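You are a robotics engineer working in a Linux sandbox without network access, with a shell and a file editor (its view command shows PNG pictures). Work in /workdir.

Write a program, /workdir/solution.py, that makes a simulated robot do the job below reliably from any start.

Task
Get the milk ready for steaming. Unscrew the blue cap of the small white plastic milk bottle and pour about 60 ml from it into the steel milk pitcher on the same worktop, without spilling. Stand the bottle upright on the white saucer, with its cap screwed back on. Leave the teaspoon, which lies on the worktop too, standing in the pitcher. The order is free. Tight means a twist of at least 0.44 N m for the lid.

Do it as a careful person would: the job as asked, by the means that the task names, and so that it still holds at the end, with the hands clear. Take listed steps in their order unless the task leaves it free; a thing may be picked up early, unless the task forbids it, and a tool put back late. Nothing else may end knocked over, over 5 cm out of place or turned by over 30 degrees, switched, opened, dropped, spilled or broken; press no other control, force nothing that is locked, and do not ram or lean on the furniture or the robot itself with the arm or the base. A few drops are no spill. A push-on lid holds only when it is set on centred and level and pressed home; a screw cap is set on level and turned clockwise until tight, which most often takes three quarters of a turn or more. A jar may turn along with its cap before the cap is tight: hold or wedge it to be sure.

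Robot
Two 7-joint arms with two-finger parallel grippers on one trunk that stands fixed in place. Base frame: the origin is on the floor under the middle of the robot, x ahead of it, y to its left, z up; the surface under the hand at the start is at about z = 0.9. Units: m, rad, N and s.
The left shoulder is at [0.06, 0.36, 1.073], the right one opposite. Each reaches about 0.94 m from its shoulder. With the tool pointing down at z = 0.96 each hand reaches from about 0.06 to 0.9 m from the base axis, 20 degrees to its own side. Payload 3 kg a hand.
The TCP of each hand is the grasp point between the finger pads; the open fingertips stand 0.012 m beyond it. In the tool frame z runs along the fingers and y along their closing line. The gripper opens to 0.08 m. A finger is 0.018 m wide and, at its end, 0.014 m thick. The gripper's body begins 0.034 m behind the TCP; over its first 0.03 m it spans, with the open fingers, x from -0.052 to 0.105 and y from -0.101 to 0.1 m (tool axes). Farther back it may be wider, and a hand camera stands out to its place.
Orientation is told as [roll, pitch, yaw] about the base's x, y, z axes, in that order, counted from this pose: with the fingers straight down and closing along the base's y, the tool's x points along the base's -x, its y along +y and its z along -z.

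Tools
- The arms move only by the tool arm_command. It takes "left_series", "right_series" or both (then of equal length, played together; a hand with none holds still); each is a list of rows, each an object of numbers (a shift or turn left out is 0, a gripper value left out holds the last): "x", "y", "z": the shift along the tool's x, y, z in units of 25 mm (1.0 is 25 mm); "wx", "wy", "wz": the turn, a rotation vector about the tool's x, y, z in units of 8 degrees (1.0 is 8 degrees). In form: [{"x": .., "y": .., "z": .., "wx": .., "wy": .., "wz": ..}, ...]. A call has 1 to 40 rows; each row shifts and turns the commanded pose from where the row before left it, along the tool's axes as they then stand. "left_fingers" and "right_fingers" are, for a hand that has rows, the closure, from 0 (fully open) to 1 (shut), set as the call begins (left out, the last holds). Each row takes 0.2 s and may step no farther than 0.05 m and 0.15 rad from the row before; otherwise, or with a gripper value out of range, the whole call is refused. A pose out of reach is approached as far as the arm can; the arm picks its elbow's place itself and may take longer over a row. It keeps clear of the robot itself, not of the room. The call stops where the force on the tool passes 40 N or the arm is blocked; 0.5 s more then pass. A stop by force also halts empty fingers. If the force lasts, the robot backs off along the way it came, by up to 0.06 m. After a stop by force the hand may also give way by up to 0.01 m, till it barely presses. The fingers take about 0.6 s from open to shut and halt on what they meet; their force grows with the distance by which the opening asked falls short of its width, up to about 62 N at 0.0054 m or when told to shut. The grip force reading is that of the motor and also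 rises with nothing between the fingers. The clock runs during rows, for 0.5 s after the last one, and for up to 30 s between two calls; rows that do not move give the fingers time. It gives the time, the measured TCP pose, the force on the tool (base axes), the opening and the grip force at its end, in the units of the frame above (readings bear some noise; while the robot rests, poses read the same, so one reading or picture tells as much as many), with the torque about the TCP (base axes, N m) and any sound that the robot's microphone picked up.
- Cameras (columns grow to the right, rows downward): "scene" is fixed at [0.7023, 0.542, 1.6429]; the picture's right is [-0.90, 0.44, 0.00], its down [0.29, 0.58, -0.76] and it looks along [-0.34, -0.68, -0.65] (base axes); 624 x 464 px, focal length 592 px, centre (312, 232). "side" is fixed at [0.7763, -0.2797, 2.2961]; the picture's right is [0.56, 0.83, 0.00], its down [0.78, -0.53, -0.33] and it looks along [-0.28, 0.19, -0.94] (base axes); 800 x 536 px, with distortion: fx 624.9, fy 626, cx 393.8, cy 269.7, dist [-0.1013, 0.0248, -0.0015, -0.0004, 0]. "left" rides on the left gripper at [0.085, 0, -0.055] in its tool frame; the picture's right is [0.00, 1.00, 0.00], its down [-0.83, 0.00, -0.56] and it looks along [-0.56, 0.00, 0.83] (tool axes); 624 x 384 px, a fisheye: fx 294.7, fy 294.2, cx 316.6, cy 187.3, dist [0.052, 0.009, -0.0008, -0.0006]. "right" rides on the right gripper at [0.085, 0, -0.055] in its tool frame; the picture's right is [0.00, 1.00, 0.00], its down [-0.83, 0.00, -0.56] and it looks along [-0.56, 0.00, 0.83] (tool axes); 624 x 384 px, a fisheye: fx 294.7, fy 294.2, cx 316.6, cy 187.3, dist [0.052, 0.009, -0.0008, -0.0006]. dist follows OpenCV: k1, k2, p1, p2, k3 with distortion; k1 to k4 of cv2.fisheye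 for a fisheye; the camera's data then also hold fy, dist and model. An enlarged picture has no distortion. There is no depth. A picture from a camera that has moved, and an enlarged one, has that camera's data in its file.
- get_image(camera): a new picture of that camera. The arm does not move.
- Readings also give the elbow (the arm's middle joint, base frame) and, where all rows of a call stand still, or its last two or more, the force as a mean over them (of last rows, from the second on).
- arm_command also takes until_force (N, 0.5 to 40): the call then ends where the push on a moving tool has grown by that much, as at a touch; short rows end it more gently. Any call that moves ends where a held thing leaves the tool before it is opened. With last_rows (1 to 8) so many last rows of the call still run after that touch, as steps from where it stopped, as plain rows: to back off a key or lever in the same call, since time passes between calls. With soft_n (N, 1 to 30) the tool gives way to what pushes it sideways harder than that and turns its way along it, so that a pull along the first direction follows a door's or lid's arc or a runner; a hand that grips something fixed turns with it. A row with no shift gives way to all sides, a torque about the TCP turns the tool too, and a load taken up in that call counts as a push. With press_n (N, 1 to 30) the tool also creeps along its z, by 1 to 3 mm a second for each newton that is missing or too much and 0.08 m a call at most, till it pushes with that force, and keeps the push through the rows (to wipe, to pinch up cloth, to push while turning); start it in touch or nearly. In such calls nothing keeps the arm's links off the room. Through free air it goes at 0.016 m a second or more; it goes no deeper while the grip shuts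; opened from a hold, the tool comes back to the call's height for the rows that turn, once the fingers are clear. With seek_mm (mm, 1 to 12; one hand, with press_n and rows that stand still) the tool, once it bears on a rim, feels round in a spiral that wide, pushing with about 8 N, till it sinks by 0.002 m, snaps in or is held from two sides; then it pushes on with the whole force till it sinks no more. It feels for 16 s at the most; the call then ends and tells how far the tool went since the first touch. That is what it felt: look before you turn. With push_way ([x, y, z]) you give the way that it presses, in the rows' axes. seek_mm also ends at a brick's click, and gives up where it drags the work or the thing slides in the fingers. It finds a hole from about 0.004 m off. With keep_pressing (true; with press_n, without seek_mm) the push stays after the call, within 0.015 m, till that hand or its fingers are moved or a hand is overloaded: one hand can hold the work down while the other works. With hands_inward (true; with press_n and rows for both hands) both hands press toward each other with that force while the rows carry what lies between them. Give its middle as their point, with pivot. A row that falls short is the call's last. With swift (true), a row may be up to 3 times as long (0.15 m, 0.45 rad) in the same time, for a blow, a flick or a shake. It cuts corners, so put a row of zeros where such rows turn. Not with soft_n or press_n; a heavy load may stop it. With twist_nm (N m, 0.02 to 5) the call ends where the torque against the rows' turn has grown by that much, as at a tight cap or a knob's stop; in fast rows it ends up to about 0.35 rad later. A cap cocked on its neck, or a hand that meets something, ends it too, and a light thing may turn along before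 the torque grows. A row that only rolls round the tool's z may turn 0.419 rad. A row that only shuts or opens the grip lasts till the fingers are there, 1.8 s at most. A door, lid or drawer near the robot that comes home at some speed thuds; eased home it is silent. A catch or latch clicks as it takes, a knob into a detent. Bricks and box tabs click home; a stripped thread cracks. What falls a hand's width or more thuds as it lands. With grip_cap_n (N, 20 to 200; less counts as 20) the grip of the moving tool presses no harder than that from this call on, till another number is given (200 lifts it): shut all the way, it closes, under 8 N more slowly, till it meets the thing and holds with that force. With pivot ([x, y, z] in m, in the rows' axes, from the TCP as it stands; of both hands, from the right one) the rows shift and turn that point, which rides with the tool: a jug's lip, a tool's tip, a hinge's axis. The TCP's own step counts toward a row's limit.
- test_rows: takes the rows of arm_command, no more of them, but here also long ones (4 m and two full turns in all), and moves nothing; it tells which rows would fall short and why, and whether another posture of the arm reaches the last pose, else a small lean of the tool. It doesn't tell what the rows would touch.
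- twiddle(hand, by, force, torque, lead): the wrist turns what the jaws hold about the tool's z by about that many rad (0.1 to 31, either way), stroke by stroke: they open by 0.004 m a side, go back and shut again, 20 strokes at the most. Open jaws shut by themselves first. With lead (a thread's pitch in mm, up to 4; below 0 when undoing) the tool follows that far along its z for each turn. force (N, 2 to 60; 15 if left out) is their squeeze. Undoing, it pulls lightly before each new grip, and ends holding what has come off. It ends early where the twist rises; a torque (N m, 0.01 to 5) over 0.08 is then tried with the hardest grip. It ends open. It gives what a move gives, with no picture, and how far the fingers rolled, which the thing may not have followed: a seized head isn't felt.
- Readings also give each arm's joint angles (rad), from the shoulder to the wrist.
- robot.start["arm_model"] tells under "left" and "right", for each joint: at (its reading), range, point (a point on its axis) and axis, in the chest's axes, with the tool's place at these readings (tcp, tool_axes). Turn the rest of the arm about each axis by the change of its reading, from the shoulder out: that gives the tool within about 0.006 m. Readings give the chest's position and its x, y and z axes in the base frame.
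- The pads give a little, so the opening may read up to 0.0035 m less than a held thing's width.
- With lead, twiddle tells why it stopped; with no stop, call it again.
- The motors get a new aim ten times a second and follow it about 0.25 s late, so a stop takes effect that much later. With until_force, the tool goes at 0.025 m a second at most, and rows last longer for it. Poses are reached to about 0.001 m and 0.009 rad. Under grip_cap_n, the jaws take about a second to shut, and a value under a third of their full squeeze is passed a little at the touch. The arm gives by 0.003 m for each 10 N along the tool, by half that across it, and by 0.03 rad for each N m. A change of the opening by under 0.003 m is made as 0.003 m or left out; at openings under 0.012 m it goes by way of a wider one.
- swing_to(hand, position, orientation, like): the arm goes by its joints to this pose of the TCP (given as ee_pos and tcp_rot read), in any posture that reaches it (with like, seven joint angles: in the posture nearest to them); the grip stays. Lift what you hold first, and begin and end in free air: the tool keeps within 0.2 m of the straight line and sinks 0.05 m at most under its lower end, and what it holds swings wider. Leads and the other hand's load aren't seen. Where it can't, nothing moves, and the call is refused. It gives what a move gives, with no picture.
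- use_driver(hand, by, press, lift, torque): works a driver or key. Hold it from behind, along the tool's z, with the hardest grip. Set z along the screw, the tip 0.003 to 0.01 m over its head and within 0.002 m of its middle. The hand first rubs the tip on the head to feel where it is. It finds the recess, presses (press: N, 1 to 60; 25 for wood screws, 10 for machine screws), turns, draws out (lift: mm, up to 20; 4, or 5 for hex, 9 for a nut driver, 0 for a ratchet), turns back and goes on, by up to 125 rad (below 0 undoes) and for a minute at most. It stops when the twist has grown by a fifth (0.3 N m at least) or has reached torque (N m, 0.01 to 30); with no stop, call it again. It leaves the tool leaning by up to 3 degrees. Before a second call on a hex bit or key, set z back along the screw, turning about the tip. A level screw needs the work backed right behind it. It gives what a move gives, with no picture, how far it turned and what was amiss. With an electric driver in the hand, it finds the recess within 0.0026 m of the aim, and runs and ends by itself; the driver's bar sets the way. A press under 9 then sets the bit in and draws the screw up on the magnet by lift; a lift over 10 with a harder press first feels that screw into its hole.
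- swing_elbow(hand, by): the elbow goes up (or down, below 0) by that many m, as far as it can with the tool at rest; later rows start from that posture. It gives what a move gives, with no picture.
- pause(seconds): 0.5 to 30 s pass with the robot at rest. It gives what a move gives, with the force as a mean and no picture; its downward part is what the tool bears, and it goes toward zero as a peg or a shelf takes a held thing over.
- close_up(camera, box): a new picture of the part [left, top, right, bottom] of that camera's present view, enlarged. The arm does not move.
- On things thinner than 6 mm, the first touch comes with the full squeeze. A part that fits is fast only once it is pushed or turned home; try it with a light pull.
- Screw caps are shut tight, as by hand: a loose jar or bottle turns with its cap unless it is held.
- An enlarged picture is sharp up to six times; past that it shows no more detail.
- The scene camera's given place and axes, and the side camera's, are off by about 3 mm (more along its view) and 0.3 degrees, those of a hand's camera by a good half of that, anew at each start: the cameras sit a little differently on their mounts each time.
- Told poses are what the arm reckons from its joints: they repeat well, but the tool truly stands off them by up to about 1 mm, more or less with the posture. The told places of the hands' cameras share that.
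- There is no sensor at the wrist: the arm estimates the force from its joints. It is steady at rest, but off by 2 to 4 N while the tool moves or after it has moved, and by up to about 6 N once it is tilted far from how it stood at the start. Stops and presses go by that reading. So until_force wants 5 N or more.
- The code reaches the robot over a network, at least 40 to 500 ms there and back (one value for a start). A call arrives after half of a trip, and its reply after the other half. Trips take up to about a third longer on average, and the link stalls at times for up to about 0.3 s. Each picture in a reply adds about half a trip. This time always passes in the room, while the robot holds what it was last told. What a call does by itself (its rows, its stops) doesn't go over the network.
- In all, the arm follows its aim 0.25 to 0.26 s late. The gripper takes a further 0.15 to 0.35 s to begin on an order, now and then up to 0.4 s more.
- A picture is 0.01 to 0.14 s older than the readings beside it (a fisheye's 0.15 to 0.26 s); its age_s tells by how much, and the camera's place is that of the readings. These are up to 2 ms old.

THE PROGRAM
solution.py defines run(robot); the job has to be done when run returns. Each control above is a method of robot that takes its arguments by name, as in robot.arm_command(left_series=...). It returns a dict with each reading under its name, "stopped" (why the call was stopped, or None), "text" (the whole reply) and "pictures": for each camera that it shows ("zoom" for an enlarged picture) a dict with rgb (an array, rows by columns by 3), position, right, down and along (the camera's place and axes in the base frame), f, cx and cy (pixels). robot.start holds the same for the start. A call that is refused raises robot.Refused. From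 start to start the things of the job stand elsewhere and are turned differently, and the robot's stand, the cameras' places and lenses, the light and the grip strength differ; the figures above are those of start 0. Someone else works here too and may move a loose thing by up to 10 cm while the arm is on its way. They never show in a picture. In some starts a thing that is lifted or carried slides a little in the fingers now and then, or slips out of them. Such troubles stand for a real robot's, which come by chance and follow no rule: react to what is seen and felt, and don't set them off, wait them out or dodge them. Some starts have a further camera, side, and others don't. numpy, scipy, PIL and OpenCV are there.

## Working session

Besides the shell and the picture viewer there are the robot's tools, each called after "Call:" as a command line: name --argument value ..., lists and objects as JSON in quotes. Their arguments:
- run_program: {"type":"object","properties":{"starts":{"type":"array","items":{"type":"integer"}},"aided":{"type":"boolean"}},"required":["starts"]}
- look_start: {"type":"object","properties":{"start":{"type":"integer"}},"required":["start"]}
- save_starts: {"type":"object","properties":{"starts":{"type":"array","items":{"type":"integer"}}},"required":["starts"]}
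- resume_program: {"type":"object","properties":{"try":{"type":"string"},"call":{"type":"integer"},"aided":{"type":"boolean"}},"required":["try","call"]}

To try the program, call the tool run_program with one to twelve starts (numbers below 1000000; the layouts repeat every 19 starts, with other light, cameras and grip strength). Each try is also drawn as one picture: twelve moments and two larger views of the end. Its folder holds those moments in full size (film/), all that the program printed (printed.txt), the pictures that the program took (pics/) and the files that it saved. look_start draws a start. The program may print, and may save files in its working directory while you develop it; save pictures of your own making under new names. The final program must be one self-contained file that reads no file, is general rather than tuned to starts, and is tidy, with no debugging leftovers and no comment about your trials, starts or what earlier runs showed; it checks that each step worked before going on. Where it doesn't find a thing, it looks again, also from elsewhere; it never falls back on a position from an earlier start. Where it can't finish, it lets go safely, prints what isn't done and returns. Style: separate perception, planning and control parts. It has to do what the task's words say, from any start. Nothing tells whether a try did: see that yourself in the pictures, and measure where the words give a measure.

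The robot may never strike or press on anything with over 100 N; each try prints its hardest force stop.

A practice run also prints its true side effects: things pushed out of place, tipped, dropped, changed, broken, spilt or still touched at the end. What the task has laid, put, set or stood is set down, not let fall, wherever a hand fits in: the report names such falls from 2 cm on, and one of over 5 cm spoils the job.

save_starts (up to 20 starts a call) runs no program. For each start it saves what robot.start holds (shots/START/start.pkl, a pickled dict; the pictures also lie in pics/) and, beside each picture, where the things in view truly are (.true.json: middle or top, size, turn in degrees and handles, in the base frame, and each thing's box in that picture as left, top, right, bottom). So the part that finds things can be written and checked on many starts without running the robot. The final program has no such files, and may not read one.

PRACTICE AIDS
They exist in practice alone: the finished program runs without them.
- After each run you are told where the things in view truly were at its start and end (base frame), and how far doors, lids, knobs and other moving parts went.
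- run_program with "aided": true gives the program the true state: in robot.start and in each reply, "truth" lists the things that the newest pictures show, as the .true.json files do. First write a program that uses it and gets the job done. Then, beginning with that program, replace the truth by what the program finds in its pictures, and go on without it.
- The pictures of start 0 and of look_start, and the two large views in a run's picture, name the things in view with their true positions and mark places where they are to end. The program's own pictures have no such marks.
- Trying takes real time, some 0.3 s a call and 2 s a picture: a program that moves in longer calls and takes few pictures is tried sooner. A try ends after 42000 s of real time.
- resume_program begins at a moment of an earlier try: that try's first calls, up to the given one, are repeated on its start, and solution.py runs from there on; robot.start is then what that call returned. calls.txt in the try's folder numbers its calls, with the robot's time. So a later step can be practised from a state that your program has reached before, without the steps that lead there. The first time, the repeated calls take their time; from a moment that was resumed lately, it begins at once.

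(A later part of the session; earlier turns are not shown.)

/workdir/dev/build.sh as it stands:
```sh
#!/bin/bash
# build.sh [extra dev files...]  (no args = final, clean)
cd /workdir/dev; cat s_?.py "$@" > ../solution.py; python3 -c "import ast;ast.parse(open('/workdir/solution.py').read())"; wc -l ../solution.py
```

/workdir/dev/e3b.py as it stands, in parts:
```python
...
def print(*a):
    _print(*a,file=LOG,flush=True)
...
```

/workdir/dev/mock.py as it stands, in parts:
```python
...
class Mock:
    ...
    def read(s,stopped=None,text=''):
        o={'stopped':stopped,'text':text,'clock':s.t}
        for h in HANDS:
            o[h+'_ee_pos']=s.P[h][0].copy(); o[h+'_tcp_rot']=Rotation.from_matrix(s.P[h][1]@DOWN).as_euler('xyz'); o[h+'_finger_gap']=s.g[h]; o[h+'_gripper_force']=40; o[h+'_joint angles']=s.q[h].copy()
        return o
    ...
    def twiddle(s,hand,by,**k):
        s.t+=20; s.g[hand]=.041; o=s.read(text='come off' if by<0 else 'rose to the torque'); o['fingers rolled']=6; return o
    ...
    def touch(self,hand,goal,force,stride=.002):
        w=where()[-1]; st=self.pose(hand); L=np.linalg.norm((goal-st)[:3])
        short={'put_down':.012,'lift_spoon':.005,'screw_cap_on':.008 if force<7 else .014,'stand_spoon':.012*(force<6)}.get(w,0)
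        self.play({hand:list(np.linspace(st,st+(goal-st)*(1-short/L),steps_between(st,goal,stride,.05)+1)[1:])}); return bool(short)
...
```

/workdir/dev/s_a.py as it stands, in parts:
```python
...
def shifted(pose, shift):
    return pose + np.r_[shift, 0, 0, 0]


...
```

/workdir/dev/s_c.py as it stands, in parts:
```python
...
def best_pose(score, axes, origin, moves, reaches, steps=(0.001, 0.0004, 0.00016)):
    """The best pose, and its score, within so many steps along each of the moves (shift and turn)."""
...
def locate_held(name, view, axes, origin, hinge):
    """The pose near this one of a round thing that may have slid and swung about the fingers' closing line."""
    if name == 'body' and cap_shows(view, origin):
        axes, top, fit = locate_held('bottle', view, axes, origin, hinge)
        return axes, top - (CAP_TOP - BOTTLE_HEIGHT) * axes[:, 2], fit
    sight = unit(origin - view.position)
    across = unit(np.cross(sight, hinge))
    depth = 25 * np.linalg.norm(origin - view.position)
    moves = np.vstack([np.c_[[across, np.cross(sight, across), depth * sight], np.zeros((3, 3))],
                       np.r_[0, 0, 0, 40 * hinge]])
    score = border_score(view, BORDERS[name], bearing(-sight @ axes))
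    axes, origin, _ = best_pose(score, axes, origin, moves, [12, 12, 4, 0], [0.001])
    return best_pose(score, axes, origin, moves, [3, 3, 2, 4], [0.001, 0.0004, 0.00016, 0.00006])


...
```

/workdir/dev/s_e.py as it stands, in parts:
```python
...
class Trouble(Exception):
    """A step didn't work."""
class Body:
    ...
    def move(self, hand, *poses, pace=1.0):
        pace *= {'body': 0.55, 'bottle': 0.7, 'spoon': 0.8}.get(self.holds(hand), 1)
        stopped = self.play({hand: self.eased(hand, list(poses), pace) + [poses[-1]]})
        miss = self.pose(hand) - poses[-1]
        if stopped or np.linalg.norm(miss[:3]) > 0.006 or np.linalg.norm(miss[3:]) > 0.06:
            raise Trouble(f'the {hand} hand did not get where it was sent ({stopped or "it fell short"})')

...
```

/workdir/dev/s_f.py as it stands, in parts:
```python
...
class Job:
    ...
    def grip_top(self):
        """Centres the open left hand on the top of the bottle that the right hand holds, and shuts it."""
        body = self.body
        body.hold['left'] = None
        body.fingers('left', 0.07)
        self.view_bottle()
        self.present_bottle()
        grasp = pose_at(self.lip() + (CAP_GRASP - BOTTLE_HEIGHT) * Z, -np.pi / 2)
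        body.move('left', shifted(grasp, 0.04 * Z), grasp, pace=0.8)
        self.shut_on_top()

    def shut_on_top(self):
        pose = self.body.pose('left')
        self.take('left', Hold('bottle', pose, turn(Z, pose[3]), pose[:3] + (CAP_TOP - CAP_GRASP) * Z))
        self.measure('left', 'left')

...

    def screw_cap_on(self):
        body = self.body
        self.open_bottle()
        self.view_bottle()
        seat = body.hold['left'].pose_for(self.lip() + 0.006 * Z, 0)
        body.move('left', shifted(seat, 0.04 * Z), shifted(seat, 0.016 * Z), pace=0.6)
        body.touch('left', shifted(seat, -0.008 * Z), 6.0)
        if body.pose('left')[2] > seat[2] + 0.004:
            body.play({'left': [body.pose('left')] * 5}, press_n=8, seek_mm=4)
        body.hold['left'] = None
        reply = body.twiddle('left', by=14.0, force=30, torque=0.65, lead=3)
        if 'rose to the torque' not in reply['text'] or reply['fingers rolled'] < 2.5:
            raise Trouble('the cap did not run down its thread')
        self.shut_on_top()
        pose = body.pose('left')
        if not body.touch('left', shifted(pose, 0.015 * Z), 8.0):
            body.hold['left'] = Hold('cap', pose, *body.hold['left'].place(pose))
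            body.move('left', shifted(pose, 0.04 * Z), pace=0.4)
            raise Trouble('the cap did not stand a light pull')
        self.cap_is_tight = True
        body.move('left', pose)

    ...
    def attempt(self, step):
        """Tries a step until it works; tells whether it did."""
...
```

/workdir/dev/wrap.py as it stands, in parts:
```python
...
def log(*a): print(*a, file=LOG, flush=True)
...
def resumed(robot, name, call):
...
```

```bash
cd /workdir/dev; mkdir -p bak6; cp s_?.py bak6/
python3 - <<'EOF'
import re
s=open('s_c.py').read()
old='''    axes, origin, _ = best_pose(score, axes, origin, moves, [12, 12, 4, 0], [0.001])
    return best_pose(score, axes, origin, moves, [3, 3, 2, 4], [0.001, 0.0004, 0.00016, 0.00006])
'''
new='''    origin = best_pose(score, axes, origin, moves, [12, 12, 4, 0], [0.001])[1]
    swung, origin, fit = best_pose(score, axes, origin, moves, [3, 3, 2, 4], [0.001, 0.0004, 0.00016, 0.00006])
    too_slight_to_tell = name == 'bottle' and swung[:, 2] @ axes[:, 2] > np.cos(0.05)
    return axes if too_slight_to_tell else swung, origin, fit
'''
assert old in s; open('s_c.py','w').write(s.replace(old,new))
s=open('s_f.py').read()
old='''    def screw_cap_on(self):
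'''
new='''    def tighten(self, least_roll):
        """Turns the cap, by at least so much, until it is tight; then takes hold of it."""
        self.body.hold['left'] = None
        reply = self.body.twiddle('left', by=14.0, force=30, torque=0.65, lead=3)
        if 'rose to the torque' not in reply['text'] or reply['fingers rolled'] < least_roll:
            raise Trouble('the cap did not run down its thread')
        self.shut_on_top()

    def screw_cap_on(self):
'''
assert old in s; s=s.replace(old,new)
old='''        body.hold['left'] = None
        reply = body.twiddle('left', by=14.0, force=30, torque=0.65, lead=3)
        if 'rose to the torque' not in reply['text'] or reply['fingers rolled'] < 2.5:
            raise Trouble('the cap did not run down its thread')
        self.shut_on_top()
        pose = body.pose('left')
'''
new='''        self.tighten(2.5)
        grip_is_shallow = body.hold['left'].origin[2] > 0.003
        if grip_is_shallow:
            self.grip_top()
            self.tighten(0)
        pose = body.pose('left')
'''
assert old in s; s=s.replace(old,new)
open('s_f.py','w').write(s)
EOF
cat > x4.py <<'EOF'
def run(robot):
    try:
        job = resumed(robot, '021_start115', 159); body = job.body
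        body.hold['left'] = None; body.heading['left'] = -1.333
        job.shut_on_top()
        print('depth', body.hold['left'].origin)
        if body.hold['left'].origin[2] > 0.003:
            job.grip_top(); job.tighten(0)
        print('depth', body.hold['left'].origin)
        pose = body.pose('left')
        print('pull', body.touch('left', shifted(pose, 0.015 * Z), 8.0))
        job.cap_is_tight = True; body.move('left', pose)
        for step in [job.stand_bottle, job.let_go]: print(step.__name__, job.attempt(step))
    except Exception: log(traceback.format_exc()); print(traceback.format_exc()[-300:])
EOF
./build.sh wrap.py; python3 names.py; timeout 500 python3 mock.py '[3]' | tail -5; ./build.sh wrap.py x4.py; grep -n "twiddle" /workdir/runs/021_start115/calls.txt
```

```text
1899 ../solution.py
undefined set()
unused ['resumed', '__getattr__'] []
self? {'__dict__'}
long [1821, 1832, 1841, 1842, 1849, 1864, 1867, 1877, 1882, 1888, 1889]
3 t=366 {'bottle': [0.5, 0.27], 'cap': [0.0, 0.78], 'spoon': [0.11, 0.48]}
     {}
1913 ../solution.py
97:97 181.8 s twiddle
159:159 303.1 s twiddle
```

Call:
resume_program --try "021_start115" --call 159 --aided true

```text
start 115: the program ran to its end; ended at 421 s after 70 calls; force stops 0; side effects: none; picture: runs/022_start115/film.png
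truly, at the start (base frame, m): milk bottle middle [0.479, -0.151, 0.976], turned -143.0 degrees; milk pitcher middle [0.376, 0.01, 0.948], turned 15.0 degrees; saucer middle [0.683, -0.219, 0.909], turned 91.0 degrees; teaspoon middle [0.548, 0.069, 0.907], turned 97.0 degrees; lid middle [0.479, -0.151, 1.048], turned -144.0 degrees; chocolate syrup lid middle [0.338, -0.484, 1.104], turned to 163.0 degrees (shut 0.0, open 165.0); stemmed glass middle [0.405, -0.415, 0.981], turned 90.0 degrees; syrup cap middle [0.403, -0.619, 1.202], turned 130.0 degrees; steam wand middle [0.521, 0.375, 1.104], turned to 42.0 degrees (shut 0.0, open 65.0); chocolate syrup bottle middle [0.357, -0.523, 1.003], turned 116.0 degrees; power button middle [0.545, 0.455, 1.164], slid to -0.0 (shut 0.0, open 0.002); shot glass middle [0.561, -0.459, 0.934], turned 20.0 degrees; espresso button middle [0.571, 0.467, 1.164], slid to -0.0 (shut 0.0, open 0.002); syrup bottle middle [0.403, -0.619, 1.054], turned 130.0 degrees; shot glass middle [0.513, -0.53, 0.934], turned 130.0 degrees; long coffee button middle [0.596, 0.479, 1.164], slid to -0.0 (shut 0.0, open 0.002)
truly, at the end (base frame, m): milk bottle middle [0.683, -0.219, 0.987], turned 21.0 degrees; milk pitcher middle [0.376, 0.01, 0.948], turned 15.0 degrees; saucer middle [0.683, -0.219, 0.909], turned 91.0 degrees; teaspoon middle [0.54, 0.073, 0.907], turned 102.0 degrees; syrup cap middle [0.403, -0.619, 1.202], turned 130.0 degrees; hopper lid middle [0.51, 0.656, 1.222], turned 25.0 degrees; chocolate syrup lid middle [0.338, -0.484, 1.104], turned to 163.0 degrees (shut 0.0, open 165.0); power button middle [0.545, 0.455, 1.164], slid to -0.0 (shut 0.0, open 0.002); espresso button middle [0.571, 0.467, 1.164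], slid to -0.0 (shut 0.0, open 0.002); long coffee button middle [0.596, 0.479, 1.164], slid to -0.0 (shut 0.0, open 0.002); rinse button middle [0.622, 0.49, 1.164], slid to -0.0 (shut 0.0, open 0.002); steam wand middle [0.521, 0.375, 1.104], turned to 42.0 degrees (shut 0.0, open 65.0); steam dial middle [0.587, 0.465, 1.123], turned to 0.0 degrees (shut 0.0, open -60.0); syrup bottle middle [0.403, -0.619, 1.054], turned 130.0 degrees; coffee machine middle [0.528, 0.593, 1.063], turned 25.0 degrees; chocolate syrup bottle middle [0.357, -0.523, 1.003], turned 116.0 degrees
truly, parts that move: chocolate syrup lid turns from 0 (shut) to 165 (open) degrees: 163 at the start, 163 to 163 on the way, 163 at the end; steam wand turns from 0 (shut) to 65 (open) degrees: 42 at the start, 42 to 42 on the way, 42 at the end; power button slides from 0 (shut) to 2 (open) mm: -0 at the start, -0 to -0 on the way, -0 at the end; espresso button slides from 0 (shut) to 2 (open) mm: -0 at the start, -0 to -0 on the way, -0 at the end; long coffee button slides from 0 (shut) to 2 (open) mm: -0 at the start, -0 to -0 on the way, -0 at the end; steam dial turns from 0 (shut) to -60 (open) degrees: 0 at the start, 0 to 0 on the way, 0 at the end; rinse button slides from 0 (shut) to 2 (open) mm: -0 at the start, -0 to -0 on the way, -0 at the end
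depth [-0.0002  0.0016  0.01  ]
depth [-0.0013  0.0018 -0.0002]
pull True
stand_bottle True
let_go True
```

```bash
cd /workdir/runs; cut -c1-250 022_start115/log.txt | grep -v "get_image\|close_up" | head -50; grep " T milk bottle" 022_start115/log.txt | tail -3
```

```text
      T milk bottle [0.519, 0.047, 1.15] -15.0 1
      T milk pitcher [0.376, 0.01, 0.948] 15.0 0
      T saucer [0.683, -0.219, 0.909] 91.0 0
      T teaspoon [0.54, 0.073, 0.907] 102.0 18
      T lid [0.519, 0.049, 1.222] -48.0 1
160 t=306.3 shut_on_top/take arm_command {left: 9, left_fingers: 1.0, grip_cap_n: 45} | l [0.5195, 0.0487, 1.2392] [-0.012, 0.011, -1.333] F[-0.1, -0.5, 0.9] g0.0397 43.2 el[0.13, 0.31, 1.39] 
   held bottle shift [  1.5   0.2 -12.5] swing -2.9 at [0.521  0.0489 1.2292] fit 0.44
163 t=308.7 grip_top arm_command {left: 5, left_fingers: 0.125, grip_cap_n: 200} | l [0.5195, 0.0488, 1.2391] [-0.012, 0.011, -1.333] F[0.4, -0.5, 0.9] g0.0697 0.1 el[0.13, 0.31, 1.39] 
164 t=309.9 present_bottle/travel arm_command {right: 3} | r [0.5181, 0.0307, 1.1632] [-0.084, -1.56, 1.653] F[2.4, 4.7, -5.7] g0.0652 44.8 el[0.13, -0.33, 1.39] 
      T milk bottle [0.519, 0.044, 1.16] -15.0 2
      T lid [0.518, 0.046, 1.232] -49.0 2
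165 t=314.7 present_bottle/travel arm_command {left: 21} | l [0.5395, 0.0455, 1.3318] [-0.002, 0.002, -0.003] F[1.5, 0.3, 0.8] g0.0697 0.1 el[0.17, 0.3, 1.37] 
      T lid [0.519, 0.046, 1.232] -49.0 2
   held bottle shift [ 0.2  1.8 -1.2] swing 0.0 at [0.5196 0.0479 1.2408] fit 0.46
   held body shift [ 0.2  1.8 -4.2] swing 0.0 at [0.5196 0.0479 1.2378] fit 0.46
168 t=321.1 grip_top arm_command {left: 27} | l [0.5202, 0.0474, 1.2392] [0.003, 0.005, -1.564] F[-0.3, 1.7, 1.1] g0.0697 0.2 el[0.12, 0.31, 1.39] 
169 t=324.6 shut_on_top/take arm_command {left: 9, left_fingers: 1.0, grip_cap_n: 45} | l [0.5195, 0.0477, 1.239] [0.002, 0.004, -1.564] F[-2.2, 0.8, 1.3] g0.0407 41.8 el[0.12, 0.31, 1.39] 
      T lid [0.519, 0.047, 1.232] -49.0 2
   held bottle shift [ 1.7 -1.  -2.2] swing -3.9 at [0.5212 0.0467 1.2393] fit 0.45
172 t=337.6 tighten twiddle {hand: left, by: 14.0, force: 30, torque: 0.65, lead: 3} | l [0.5191, 0.0478, 1.2391] [-0.003, 0.005, -1.655] F[0.8, 0.5, 0.3] g0.0627 0.0 el[0.12, 0.31, 1.39] | STOP the twist at the wrist rose to the torque asked for
    {'fingers rolled': 0.035, 'strokes': 2} [[-0.08, 0.14, 0.08]]
      T lid [0.519, 0.046, 1.232] -49.0 2
173 t=340.8 shut_on_top/take arm_command {left: 9, left_fingers: 1.0, grip_cap_n: 45} | l [0.519, 0.0477, 1.2391] [-0.003, 0.005, -1.655] F[-0.2, 0.8, 0.6] g0.0405 42.2 el[0.12, 0.31, 1.39] 
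   held bottle shift [ 1.7 -1.5 -2.3] swing -3.8 at [0.5207 0.0462 1.2393] fit 0.42
176 t=342.8  arm_command {until_force: 8.0, left: 8} | l [0.5191, 0.0481, 1.2417] [-0.003, 0.005, -1.655] F[1.2, 1.0, -2.8] g0.0405 41.2 el[0.13, 0.31, 1.39] | STOP stopped in row 5 (left hand): the force on the tool changed by as much as was asked; 
    {'stopped in row 5 (left hand)': "the force on the tool changed by as much as was asked; the commanded pose now lies on the row's line, as far along as the tool got"} [[0.01, 0.33, -0.03]]
      T milk bottle [0.519, 0.044, 1.163] -15.0 2
      T lid [0.519, 0.047, 1.235] -49.0 2
177 t=343.9  arm_command {left: 3} | l [0.5195, 0.0478, 1.2404] [-0.003, 0.005, -1.655] F[1.6, 1.5, 3.1] g0.0405 41.8 el[0.13, 0.31, 1.39] 
      T milk bottle [0.519, 0.044, 1.161] -15.0 2
      T lid [0.519, 0.046, 1.233] -49.0 2
178 t=345.9 stand_bottle/hand_back arm_command {right: 5, right_fingers: 0.0, grip_cap_n: 200} | r [0.5185, 0.0305, 1.1661] [-0.061, -1.56, 1.632] F[0.9, 4.7, -1.1] g0.08 0.1 el[0.13, -0.33, 1.39] 
      T milk bottle [0.519, 0.044, 1.159] -15.0 2
      T lid [0.519, 0.046, 1.231] -49.0 2
179 t=347.9 stand_bottle/hand_back arm_command {right: 7} | r [0.5184, -0.0591, 1.166] [-0.072, -1.56, 1.643] F[1.1, 5.7, 1.6] g0.08 0.0 el[0.11, -0.35, 1.4] 
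180 t=356.5 stand_bottle/hand_back arm_command {right: 40} | r [0.4387, -0.5218, 1.3584] [0.003, -0.003, 0.07] F[-0.1, 4.0, -0.8] g0.08 0.1 el[0.03, -0.36, 1.4] 
181 t=357.9 stand_bottle/hand_back arm_command {right: 4} | r [0.4209, -0.5491, 1.3698] [-0.001, 0.005, -0.005] F[-0.8, 4.7, -1.0] g0.08 0.0 el[0.03, -0.36, 1.4] 
   choose ('left', array([ 0.4978, -0.1601,  1.0559, -0.8686, -0.003 ,  0.0706]), 1.71, 3) 0.9 s
   choose ('left', array([ 0.4978, -0.1601,  1.0909, -0.8686, -0.003 ,  0.0706]), 8.78, 4) 1.0 s
184 t=364.3 put_aside/go arm_command {left: 27} | l [0.4978, -0.1604, 1.0925] [-0.002, 0.072, -0.871] F[-0.7, 1.0, -2.0] g0.0405 41.7 el[0.22, 0.21, 1.32] 
      T milk bottle [0.497, -0.159, 1.014] 30.0 2
      T lid [0.498, -0.161, 1.085] -4.0 2
      T milk bottle [0.497, -0.159, 1.013] 30.0 2
   held bottle shift [-0.1 -0.4  1.8] swing 2.9 at [ 0.4999 -0.1607  1.0944] fit 0.56
187 t=366.3 put_aside/put_down arm_command {left: 5} | l [0.4983, -0.1591, 1.0618] [-0.003, 0.016, -0.866] F[-0.2, 1.0, -1.5] g0.0405 41.5 el[0.22, 0.22, 1.32] 
      T milk bottle [0.5, -0.162, 0.983] 30.0 1
      T lid [0.498, -0.161, 1.055] -4.0 1
188 t=368.2 put_aside/put_down arm_command {until_force: 7.0, left: 10} | l [0.4982, -0.1607, 1.056] [-0.003, 0.018, -0.866] F[-0.2, 0.5, 0.2] g0.0405 41.4 el[0.22, 0.22, 1.32] | STOP stopped in row 6 (left hand): the force on the tool changed by as 
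    {'stopped in row 6 (left hand)': "the force on the tool changed by as much as was asked; the commanded pose now lies on the row's line, as far along as the tool got"} [[-0.12, 0.08, 0.09]]
      T milk bottle [0.5, -0.163, 0.977] 30.0 1
      T milk bottle [0.682, -0.22, 0.992] 21.0 1
      T milk bottle [0.683, -0.219, 0.987] 21.0 1
      T milk bottle [0.683, -0.219, 0.987] 21.0 2
```

```bash
cd /workdir/dev; ./build.sh wrap.py
```

```text
1899 ../solution.py
```

Call:
run_program --starts '[31007,31008,31009,31010,31011,31012,31013,31014,31015,31016,31017,31018]'

```text
start 31007: the program ran to its end; ended at 632 s after 313 calls; force stops 0; side effects: none; picture: runs/023_start31007/film.png
truly, at the start (base frame, m): milk bottle middle [0.504, -0.16, 0.976], turned 158.0 degrees; milk pitcher middle [0.389, 0.07, 0.948], turned -78.0 degrees; saucer middle [0.677, -0.321, 0.909], turned 20.0 degrees; teaspoon middle [0.53, 0.197, 0.907], turned 35.0 degrees; lid middle [0.504, -0.16, 1.048], turned 158.0 degrees; steam wand middle [0.521, 0.375, 1.104], turned to 42.0 degrees (shut 0.0, open 65.0); chocolate syrup lid middle [0.338, -0.484, 1.104], turned to 163.0 degrees (shut 0.0, open 165.0); stemmed glass middle [0.405, -0.415, 0.981], turned 90.0 degrees; syrup cap middle [0.403, -0.619, 1.202], turned 130.0 degrees; shot glass middle [0.561, -0.459, 0.934], turned 20.0 degrees; power button middle [0.545, 0.455, 1.164], slid to -0.0 (shut 0.0, open 0.002); espresso button middle [0.571, 0.467, 1.164], slid to -0.0 (shut 0.0, open 0.002); steam dial middle [0.587, 0.465, 1.123], turned to 0.0 degrees (shut 0.0, open -60.0); long coffee button middle [0.596, 0.479, 1.164], slid to -0.0 (shut 0.0, open 0.002); chocolate syrup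 bottle middle [0.357, -0.523, 1.003], turned 116.0 degrees; shot glass middle [0.513, -0.53, 0.934], turned 130.0 degrees
truly, at the end (base frame, m): milk bottle middle [0.677, -0.321, 0.987], turned 72.0 degrees; milk pitcher middle [0.389, 0.07, 0.948], turned -79.0 degrees; saucer middle [0.677, -0.321, 0.909], turned 20.0 degrees; teaspoon middle [0.396, 0.062, 0.967], turned -83.0 degrees; syrup cap middle [0.403, -0.619, 1.202], turned 130.0 degrees; hopper lid middle [0.51, 0.656, 1.222], turned 25.0 degrees; chocolate syrup lid middle [0.338, -0.484, 1.104], turned to 163.0 degrees (shut 0.0, open 165.0); power button middle [0.545, 0.455, 1.164], slid to -0.0 (shut 0.0, open 0.002); espresso button middle [0.571, 0.467, 1.164], slid to -0.0 (shut 0.0, open 0.002); long coffee button middle [0.596, 0.479, 1.164], slid to -0.0 (shut 0.0, open 0.002); rinse button middle [0.622, 0.49, 1.164], slid to -0.0 (shut 0.0, open 0.002); steam wand middle [0.521, 0.375, 1.104], turned to 42.0 degrees (shut 0.0, open 65.0); steam dial middle [0.587, 0.465, 1.123], turned to 0.0 degrees (shut 0.0, open -60.0); syrup bottle middle [0.403, -0.619, 1.054], turned 130.0 degrees; coffee machine middle [0.528, 0.593, 1.063], turned 25.0 degrees; chocolate syrup bottle middle [0.357, -0.523, 1.003], turned 116.0 degrees
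truly, parts that move: steam wand turns from 0 (shut) to 65 (open) degrees: 42 at the start, 42 to 42 on the way, 42 at the end; chocolate syrup lid turns from 0 (shut) to 165 (open) degrees: 163 at the start, 163 to 163 on the way, 163 at the end; power button slides from 0 (shut) to 2 (open) mm: -0 at the start, -0 to -0 on the way, -0 at the end; espresso button slides from 0 (shut) to 2 (open) mm: -0 at the start, -0 to -0 on the way, -0 at the end; steam dial turns from 0 (shut) to -60 (open) degrees: 0 at the start, 0 to 0 on the way, 0 at the end; long coffee button slides from 0 (shut) to 2 (open) mm: -0 at the start, -0 to -0 on the way, -0 at the end; rinse button slides from 0 (shut) to 2 (open) mm: -0 at the start, -0 to -0 on the way, -0 at the end
Trouble: the left hand did not get where it was sent (stopped in row 8 (left hand): the held thing left the tool; the commanded pose is now the measured one)
Trouble: the left hand did not get where it was sent (stopped in row 5 (left hand): the held thing left the tool; the commanded pose is now the measured one)
Trouble: the right hand did not get where it was sent (stopped in row 4 (right hand): the held thing left the tool; the commanded pose is now the measured one)

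start 31008: the program ran to its end; ended at 377 s after 204 calls; force stops 0; side effects: none; picture: runs/023_start31008/film.png
truly, at the start (base frame, m): milk bottle middle [0.46, -0.156, 0.976], turned -157.0 degrees; milk pitcher middle [0.346, -0.009, 0.948], turned -156.0 degrees; saucer middle [0.659, -0.163, 0.909], turned 23.0 degrees; teaspoon middle [0.736, -0.018, 0.907], turned -20.0 degrees; lid middle [0.46, -0.156, 1.048], turned -158.0 degrees; steam wand middle [0.471, 0.325, 1.104], turned to 42.0 degrees (shut 0.0, open 65.0); power button middle [0.495, 0.405, 1.164], slid to -0.0 (shut 0.0, open 0.002); espresso button middle [0.521, 0.417, 1.164], slid to -0.0 (shut 0.0, open 0.002); chocolate syrup lid middle [0.288, -0.534, 1.104], turned to 163.0 degrees (shut 0.0, open 165.0); long coffee button middle [0.546, 0.429, 1.164], slid to -0.0 (shut 0.0, open 0.002); stemmed glass middle [0.355, -0.465, 0.981], turned 90.0 degrees; steam dial middle [0.537, 0.415, 1.123], turned to 0.0 degrees (shut 0.0, open -60.0); rinse button middle [0.572, 0.44, 1.164], slid to -0.0 (shut 0.0, open 0.002); syrup cap middle [0.353, -0.669, 1.202], turned 130.0 degrees; shot glass middle [0.511, -0.509, 0.934], turned 20.0 degrees
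truly, at the end (base frame, m): milk bottle middle [0.659, -0.163, 0.987], turned 140.0 degrees; milk pitcher middle [0.346, -0.009, 0.948], turned -156.0 degrees; saucer middle [0.659, -0.163, 0.909], turned 23.0 degrees; teaspoon middle [0.328, -0.004, 0.968], turned -69.0 degrees; syrup cap middle [0.353, -0.669, 1.202], turned 130.0 degrees; power button middle [0.495, 0.405, 1.164], slid to -0.0 (shut 0.0, open 0.002); espresso button middle [0.521, 0.417, 1.164], slid to -0.0 (shut 0.0, open 0.002); long coffee button middle [0.546, 0.429, 1.164], slid to -0.0 (shut 0.0, open 0.002); chocolate syrup lid middle [0.288, -0.534, 1.104], turned to 163.0 degrees (shut 0.0, open 165.0); rinse button middle [0.572, 0.44, 1.164], slid to -0.0 (shut 0.0, open 0.002); steam dial middle [0.537, 0.415, 1.123], turned to 0.0 degrees (shut 0.0, open -60.0); steam wand middle [0.471, 0.325, 1.104], turned to 42.0 degrees (shut 0.0, open 65.0); coffee machine middle [0.478, 0.543, 1.063], turned 25.0 degrees; syrup bottle middle [0.353, -0.669, 1.054], turned 130.0 degrees; chocolate syrup bottle middle [0.307, -0.573, 1.003], turned 116.0 degrees; stemmed glass middle [0.355, -0.465, 0.981], turned 90.0 degrees
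truly, parts that move: steam wand turns from 0 (shut) to 65 (open) degrees: 42 at the start, 42 to 42 on the way, 42 at the end; power button slides from 0 (shut) to 2 (open) mm: -0 at the start, -0 to -0 on the way, -0 at the end; espresso button slides from 0 (shut) to 2 (open) mm: -0 at the start, -0 to -0 on the way, -0 at the end; chocolate syrup lid turns from 0 (shut) to 165 (open) degrees: 163 at the start, 163 to 163 on the way, 163 at the end; long coffee button slides from 0 (shut) to 2 (open) mm: -0 at the start, -0 to -0 on the way, -0 at the end; steam dial turns from 0 (shut) to -60 (open) degrees: 0 at the start, 0 to 0 on the way, 0 at the end; rinse button slides from 0 (shut) to 2 (open) mm: -0 at the start, -0 to -0 on the way, -0 at the end; top island drawer slides from 0 (shut) to 420 (open) mm: 0 at the start, 0 to 0 on the way, 0 at the end

start 31009: the program ran to its end; ended at 390 s after 223 calls; force stops 0; side effects: none; picture: runs/023_start31009/film.png
truly, at the start (base frame, m): milk bottle middle [0.479, -0.151, 0.976], turned -143.0 degrees; milk pitcher middle [0.376, 0.01, 0.948], turned 15.0 degrees; saucer middle [0.683, -0.219, 0.909], turned 91.0 degrees; teaspoon middle [0.548, 0.069, 0.907], turned 97.0 degrees; steam wand middle [0.521, 0.375, 1.104], turned to 42.0 degrees (shut 0.0, open 65.0); chocolate syrup lid middle [0.338, -0.484, 1.104], turned to 163.0 degrees (shut 0.0, open 165.0); lid middle [0.479, -0.151, 1.048], turned -144.0 degrees; syrup cap middle [0.403, -0.619, 1.202], turned 130.0 degrees; power button middle [0.545, 0.455, 1.164], slid to -0.0 (shut 0.0, open 0.002); espresso button middle [0.571, 0.467, 1.164], slid to -0.0 (shut 0.0, open 0.002); stemmed glass middle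 [0.405, -0.415, 0.981], turned 90.0 degrees; long coffee button middle [0.596, 0.479, 1.164], slid to -0.0 (shut 0.0, open 0.002); steam dial middle [0.587, 0.465, 1.123], turned to 0.0 degrees (shut 0.0, open -60.0); rinse button middle [0.622, 0.49, 1.164], slid to -0.0 (shut 0.0, open 0.002); shot glass middle [0.561, -0.459, 0.934], turned 20.0 degrees; chocolate syrup bottle middle [0.357, -0.523, 1.003], turned 116.0 degrees
truly, at the end (base frame, m): milk bottle middle [0.683, -0.219, 0.987], turned 146.0 degrees; milk pitcher middle [0.376, 0.01, 0.948], turned 15.0 degrees; saucer middle [0.683, -0.219, 0.909], turned 91.0 degrees; teaspoon middle [0.398, 0.003, 0.968], turned 113.0 degrees; syrup cap middle [0.403, -0.619, 1.202], turned 130.0 degrees; hopper lid middle [0.51, 0.656, 1.222], turned 25.0 degrees; chocolate syrup lid middle [0.338, -0.484, 1.104], turned to 163.0 degrees (shut 0.0, open 165.0); power button middle [0.545, 0.455, 1.164], slid to -0.0 (shut 0.0, open 0.002); espresso button middle [0.571, 0.467, 1.164], slid to -0.0 (shut 0.0, open 0.002); long coffee button middle [0.596, 0.479, 1.164], slid to -0.0 (shut 0.0, open 0.002); rinse button middle [0.622, 0.49, 1.164], slid to -0.0 (shut 0.0, open 0.002); steam wand middle [0.521, 0.375, 1.104], turned to 42.0 degrees (shut 0.0, open 65.0); steam dial middle [0.587, 0.465, 1.123], turned to 0.0 degrees (shut 0.0, open -60.0); syrup bottle middle [0.403, -0.619, 1.054], turned 130.0 degrees; coffee machine middle [0.528, 0.593, 1.063], turned 25.0 degrees; chocolate syrup bottle middle [0.357, -0.523, 1.003], turned 116.0 degrees
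truly, parts that move: steam wand turns from 0 (shut) to 65 (open) degrees: 42 at the start, 42 to 42 on the way, 42 at the end; chocolate syrup lid turns from 0 (shut) to 165 (open) degrees: 163 at the start, 163 to 163 on the way, 163 at the end; power button slides from 0 (shut) to 2 (open) mm: -0 at the start, -0 to -0 on the way, -0 at the end; espresso button slides from 0 (shut) to 2 (open) mm: -0 at the start, -0 to -0 on the way, -0 at the end; long coffee button slides from 0 (shut) to 2 (open) mm: -0 at the start, -0 to -0 on the way, -0 at the end; steam dial turns from 0 (shut) to -60 (open) degrees: 0 at the start, 0 to 0 on the way, 0 at the end; rinse button slides from 0 (shut) to 2 (open) mm: -0 at the start, -0 to -0 on the way, -0 at the end; top island drawer slides from 0 (shut) to 420 (open) mm: 0 at the start, 0 to 0 on the way, 0 at the end
Trouble: the pitcher is not where it was

start 31010: the program ran to its end; ended at 467 s after 207 calls; force stops 0; side effects: none; picture: runs/023_start31010/film.png
truly, at the start (base frame, m): milk bottle middle [0.404, -0.239, 0.976], turned 164.0 degrees; milk pitcher middle [0.447, 0.122, 0.948], turned -36.0 degrees; saucer middle [0.719, -0.112, 0.909], turned 5.0 degrees; teaspoon middle [0.568, 0.13, 0.907], turned -85.0 degrees; chocolate syrup lid middle [0.338, -0.484, 1.104], turned to 163.0 degrees (shut 0.0, open 165.0); lid middle [0.404, -0.239, 1.048], turned 164.0 degrees; stemmed glass middle [0.405, -0.415, 0.981], turned 90.0 degrees; steam wand middle [0.521, 0.375, 1.104], turned to 42.0 degrees (shut 0.0, open 65.0); shot glass middle [0.561, -0.459, 0.934], turned 20.0 degrees; chocolate syrup bottle middle [0.357, -0.523, 1.003], turned 116.0 degrees; shot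 glass middle [0.513, -0.53, 0.934], turned 130.0 degrees; syrup bottle middle [0.403, -0.619, 1.054], turned 130.0 degrees; power button middle [0.545, 0.455, 1.164], slid to -0.0 (shut 0.0, open 0.002); espresso button middle [0.571, 0.467, 1.164], slid to -0.0 (shut 0.0, open 0.002); sprinkle dish middle [0.538, -0.612, 0.923], turned 90.0 degrees; long coffee button middle [0.596, 0.479, 1.164], slid to -0.0 (shut 0.0, open 0.002)
truly, at the end (base frame, m): milk bottle middle [0.719, -0.112, 0.987], turned 127.0 degrees; milk pitcher middle [0.447, 0.122, 0.948], turned -36.0 degrees; saucer middle [0.719, -0.112, 0.909], turned 5.0 degrees; teaspoon middle [0.451, 0.104, 0.968], turned 27.0 degrees; syrup cap middle [0.403, -0.619, 1.202], turned 130.0 degrees; chocolate syrup lid middle [0.338, -0.484, 1.104], turned to 163.0 degrees (shut 0.0, open 165.0); steam wand middle [0.521, 0.375, 1.104], turned to 42.0 degrees (shut 0.0, open 65.0); syrup bottle middle [0.403, -0.619, 1.054], turned 130.0 degrees; coffee machine middle [0.528, 0.593, 1.063], turned 25.0 degrees; chocolate syrup bottle middle [0.357, -0.523, 1.003], turned 116.0 degrees; stemmed glass middle [0.405, -0.415, 0.981], turned 90.0 degrees; coffee bean bag middle [0.527, -0.715, 1.002]; water tank middle [0.464, 0.555, 1.0], turned 25.0 degrees
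truly, parts that move: chocolate syrup lid turns from 0 (shut) to 165 (open) degrees: 163 at the start, 163 to 163 on the way, 163 at the end; steam wand turns from 0 (shut) to 65 (open) degrees: 42 at the start, 42 to 42 on the way, 42 at the end; power button slides from 0 (shut) to 2 (open) mm: -0 at the start, -0 to -0 on the way, -0 at the end; espresso button slides from 0 (shut) to 2 (open) mm: -0 at the start, -0 to -0 on the way, -0 at the end; long coffee button slides from 0 (shut) to 2 (open) mm: -0 at the start, -0 to -0 on the way, -0 at the end; steam dial turns from 0 (shut) to -60 (open) degrees: 0 at the start, 0 to 0 on the way, 0 at the end; rinse button slides from 0 (shut) to 2 (open) mm: -0 at the start, -0 to -0 on the way, -0 at the end; top island drawer slides from 0 (shut) to 420 (open) mm: 0 at the start, 0 to 0 on the way, 0 at the end

start 31011: the program ran to its end; ended at 401 s after 214 calls; force stops 1, the hardest at 40 N; side effects: none; picture: runs/023_start31011/film.png
truly, at the start (base frame, m): milk bottle middle [0.431, -0.113, 0.976], turned 63.0 degrees; milk pitcher middle [0.437, 0.116, 0.948], turned -119.0 degrees; saucer middle [0.604, -0.162, 0.909], turned 42.0 degrees; teaspoon middle [0.633, 0.054, 0.907], turned 141.0 degrees; lid middle [0.431, -0.113, 1.048], turned 63.0 degrees; steam wand middle [0.471, 0.375, 1.104], turned to 42.0 degrees (shut 0.0, open 65.0); power button middle [0.495, 0.455, 1.164], slid to -0.0 (shut 0.0, open 0.002); espresso button middle [0.521, 0.467, 1.164], slid to -0.0 (shut 0.0, open 0.002); stemmed glass middle [0.355, -0.415, 0.981], turned 90.0 degrees; long coffee button middle [0.546, 0.479, 1.164], slid to -0.0 (shut 0.0, open 0.002); steam dial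 middle [0.537, 0.465, 1.123], turned to 0.0 degrees (shut 0.0, open -60.0); shot glass middle [0.511, -0.459, 0.934], turned 20.0 degrees; rinse button middle [0.571, 0.491, 1.164], slid to -0.0 (shut 0.0, open 0.002)
truly, at the end (base frame, m): milk bottle middle [0.604, -0.162, 0.987], turned 15.0 degrees; milk pitcher middle [0.437, 0.116, 0.948], turned -119.0 degrees; saucer middle [0.604, -0.162, 0.909], turned 42.0 degrees; teaspoon middle [0.429, 0.115, 0.968], turned -91.0 degrees; syrup cap middle [0.353, -0.619, 1.202], turned 130.0 degrees; hopper lid middle [0.46, 0.656, 1.222], turned 25.0 degrees; power button middle [0.495, 0.455, 1.164], slid to -0.0 (shut 0.0, open 0.002); espresso button middle [0.521, 0.467, 1.164], slid to -0.0 (shut 0.0, open 0.002); long coffee button middle [0.546, 0.479, 1.164], slid to -0.0 (shut 0.0, open 0.002); chocolate syrup lid middle [0.288, -0.484, 1.104], turned to 163.0 degrees (shut 0.0, open 165.0); rinse button middle [0.571, 0.491, 1.164], slid to -0.0 (shut 0.0, open 0.002); steam dial middle [0.537, 0.465, 1.123], turned to 0.0 degrees (shut 0.0, open -60.0); steam wand middle [0.471, 0.375, 1.104], turned to 42.0 degrees (shut 0.0, open 65.0); syrup bottle middle [0.353, -0.619, 1.054], turned 130.0 degrees; coffee machine middle [0.478, 0.593, 1.063], turned 25.0 degrees; chocolate syrup bottle middle [0.307, -0.523, 1.003], turned 116.0 degrees
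truly, parts that move: steam wand turns from 0 (shut) to 65 (open) degrees: 42 at the start, 42 to 42 on the way, 42 at the end; power button slides from 0 (shut) to 2 (open) mm: -0 at the start, -0 to -0 on the way, -0 at the end; espresso button slides from 0 (shut) to 2 (open) mm: -0 at the start, -0 to -0 on the way, -0 at the end; long coffee button slides from 0 (shut) to 2 (open) mm: -0 at the start, -0 to -0 on the way, -0 at the end; steam dial turns from 0 (shut) to -60 (open) degrees: 0 at the start, 0 to 0 on the way, 0 at the end; rinse button slides from 0 (shut) to 2 (open) mm: -0 at the start, -0 to -0 on the way, -0 at the end; chocolate syrup lid turns from 0 (shut) to 165 (open) degrees: 163 at the start, 163 to 163 on the way, 163 at the end; top island drawer slides from 0 (shut) to 420 (open) mm: 0 at the start, 0 to 0 on the way, 0 at the end
Trouble: the right hand did not get hold of the spoon

start 31012: the program ran to its end; ended at 387 s after 198 calls; force stops 0; side effects: none; picture: runs/023_start31012/film.png
truly, at the start (base frame, m): milk bottle middle [0.414, -0.241, 0.976], turned -13.0 degrees; milk pitcher middle [0.488, 0.059, 0.948], turned 8.0 degrees; saucer middle [0.659, -0.13, 0.909], turned 67.0 degrees; teaspoon middle [0.425, -0.085, 0.907], turned 121.0 degrees; steam wand middle [0.471, 0.325, 1.104], turned to 42.0 degrees (shut 0.0, open 65.0); lid middle [0.414, -0.241, 1.048], turned -13.0 degrees; power button middle [0.495, 0.405, 1.164], slid to -0.0 (shut 0.0, open 0.002); espresso button middle [0.521, 0.417, 1.164], slid to -0.0 (shut 0.0, open 0.002); long coffee button middle [0.546, 0.429, 1.164], slid to -0.0 (shut 0.0, open 0.002); steam dial middle [0.537, 0.415, 1.123], turned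 to 0.0 degrees (shut 0.0, open -60.0); rinse button middle [0.571, 0.441, 1.164], slid to -0.0 (shut 0.0, open 0.002); chocolate syrup lid middle [0.288, -0.534, 1.104], turned to 163.0 degrees (shut 0.0, open 165.0); stemmed glass middle [0.355, -0.465, 0.981], turned 90.0 degrees; syrup cap middle [0.353, -0.669, 1.202], turned 130.0 degrees; drip grid middle [0.556, 0.373, 0.932], turned 25.0 degrees; shot glass middle [0.511, -0.509, 0.934], turned 20.0 degrees
truly, at the end (base frame, m): milk bottle middle [0.659, -0.13, 0.987], turned -49.0 degrees; milk pitcher middle [0.488, 0.059, 0.948], turned 8.0 degrees; saucer middle [0.659, -0.13, 0.909], turned 67.0 degrees; teaspoon middle [0.511, 0.054, 0.967], turned 128.0 degrees; syrup cap middle [0.353, -0.669, 1.202], turned 130.0 degrees; hopper lid middle [0.46, 0.606, 1.222], turned 25.0 degrees; power button middle [0.495, 0.405, 1.164], slid to -0.0 (shut 0.0, open 0.002); espresso button middle [0.521, 0.417, 1.164], slid to -0.0 (shut 0.0, open 0.002); long coffee button middle [0.546, 0.429, 1.164], slid to -0.0 (shut 0.0, open 0.002); chocolate syrup lid middle [0.288, -0.534, 1.104], turned to 163.0 degrees (shut 0.0, open 165.0); rinse button middle [0.571, 0.441, 1.164], slid to -0.0 (shut 0.0, open 0.002); steam dial middle [0.537, 0.415, 1.123], turned to 0.0 degrees (shut 0.0, open -60.0); steam wand middle [0.471, 0.325, 1.104], turned to 42.0 degrees (shut 0.0, open 65.0); coffee machine middle [0.478, 0.543, 1.063], turned 25.0 degrees; syrup bottle middle [0.353, -0.669, 1.054], turned 130.0 degrees; chocolate syrup bottle middle [0.307, -0.573, 1.003], turned 116.0 degrees
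truly, parts that move: steam wand turns from 0 (shut) to 65 (open) degrees: 42 at the start, 42 to 42 on the way, 42 at the end; power button slides from 0 (shut) to 2 (open) mm: -0 at the start, -0 to -0 on the way, -0 at the end; espresso button slides from 0 (shut) to 2 (open) mm: -0 at the start, -0 to -0 on the way, -0 at the end; long coffee button slides from 0 (shut) to 2 (open) mm: -0 at the start, -0 to -0 on the way, -0 at the end; steam dial turns from 0 (shut) to -60 (open) degrees: 0 at the start, 0 to 0 on the way, 0 at the end; rinse button slides from 0 (shut) to 2 (open) mm: -0 at the start, -0 to -0 on the way, -0 at the end; chocolate syrup lid turns from 0 (shut) to 165 (open) degrees: 163 at the start, 163 to 163 on the way, 163 at the end

start 31013: the program ran to its end; ended at 373 s after 206 calls; force stops 0; side effects: none; picture: runs/023_start31013/film.png
truly, at the start (base frame, m): milk bottle middle [0.443, -0.146, 0.976], turned 41.0 degrees; milk pitcher middle [0.418, 0.194, 0.948], turned -159.0 degrees; saucer middle [0.681, -0.13, 0.909], turned -16.0 degrees; teaspoon middle [0.606, 0.125, 0.907], turned 60.0 degrees; lid middle [0.443, -0.146, 1.048], turned 41.0 degrees; steam wand middle [0.521, 0.375, 1.104], turned to 42.0 degrees (shut 0.0, open 65.0); power button middle [0.545, 0.455, 1.164], slid to -0.0 (shut 0.0, open 0.002); chocolate syrup lid middle [0.338, -0.484, 1.104], turned to 163.0 degrees (shut 0.0, open 165.0); stemmed glass middle [0.405, -0.415, 0.981], turned 90.0 degrees; espresso button middle [0.571, 0.467, 1.164], slid to -0.0 (shut 0.0, open 0.002); long coffee button middle [0.596, 0.479, 1.164], slid to -0.0 (shut 0.0, open 0.002); shot glass middle [0.561, -0.459, 0.934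], turned 20.0 degrees; steam dial middle [0.587, 0.465, 1.123], turned to 0.0 degrees (shut 0.0, open -60.0); syrup cap middle [0.403, -0.619, 1.202], turned 130.0 degrees; rinse button middle [0.622, 0.49, 1.164], slid to -0.0 (shut 0.0, open 0.002); shot glass middle [0.513, -0.53, 0.934], turned 130.0 degrees
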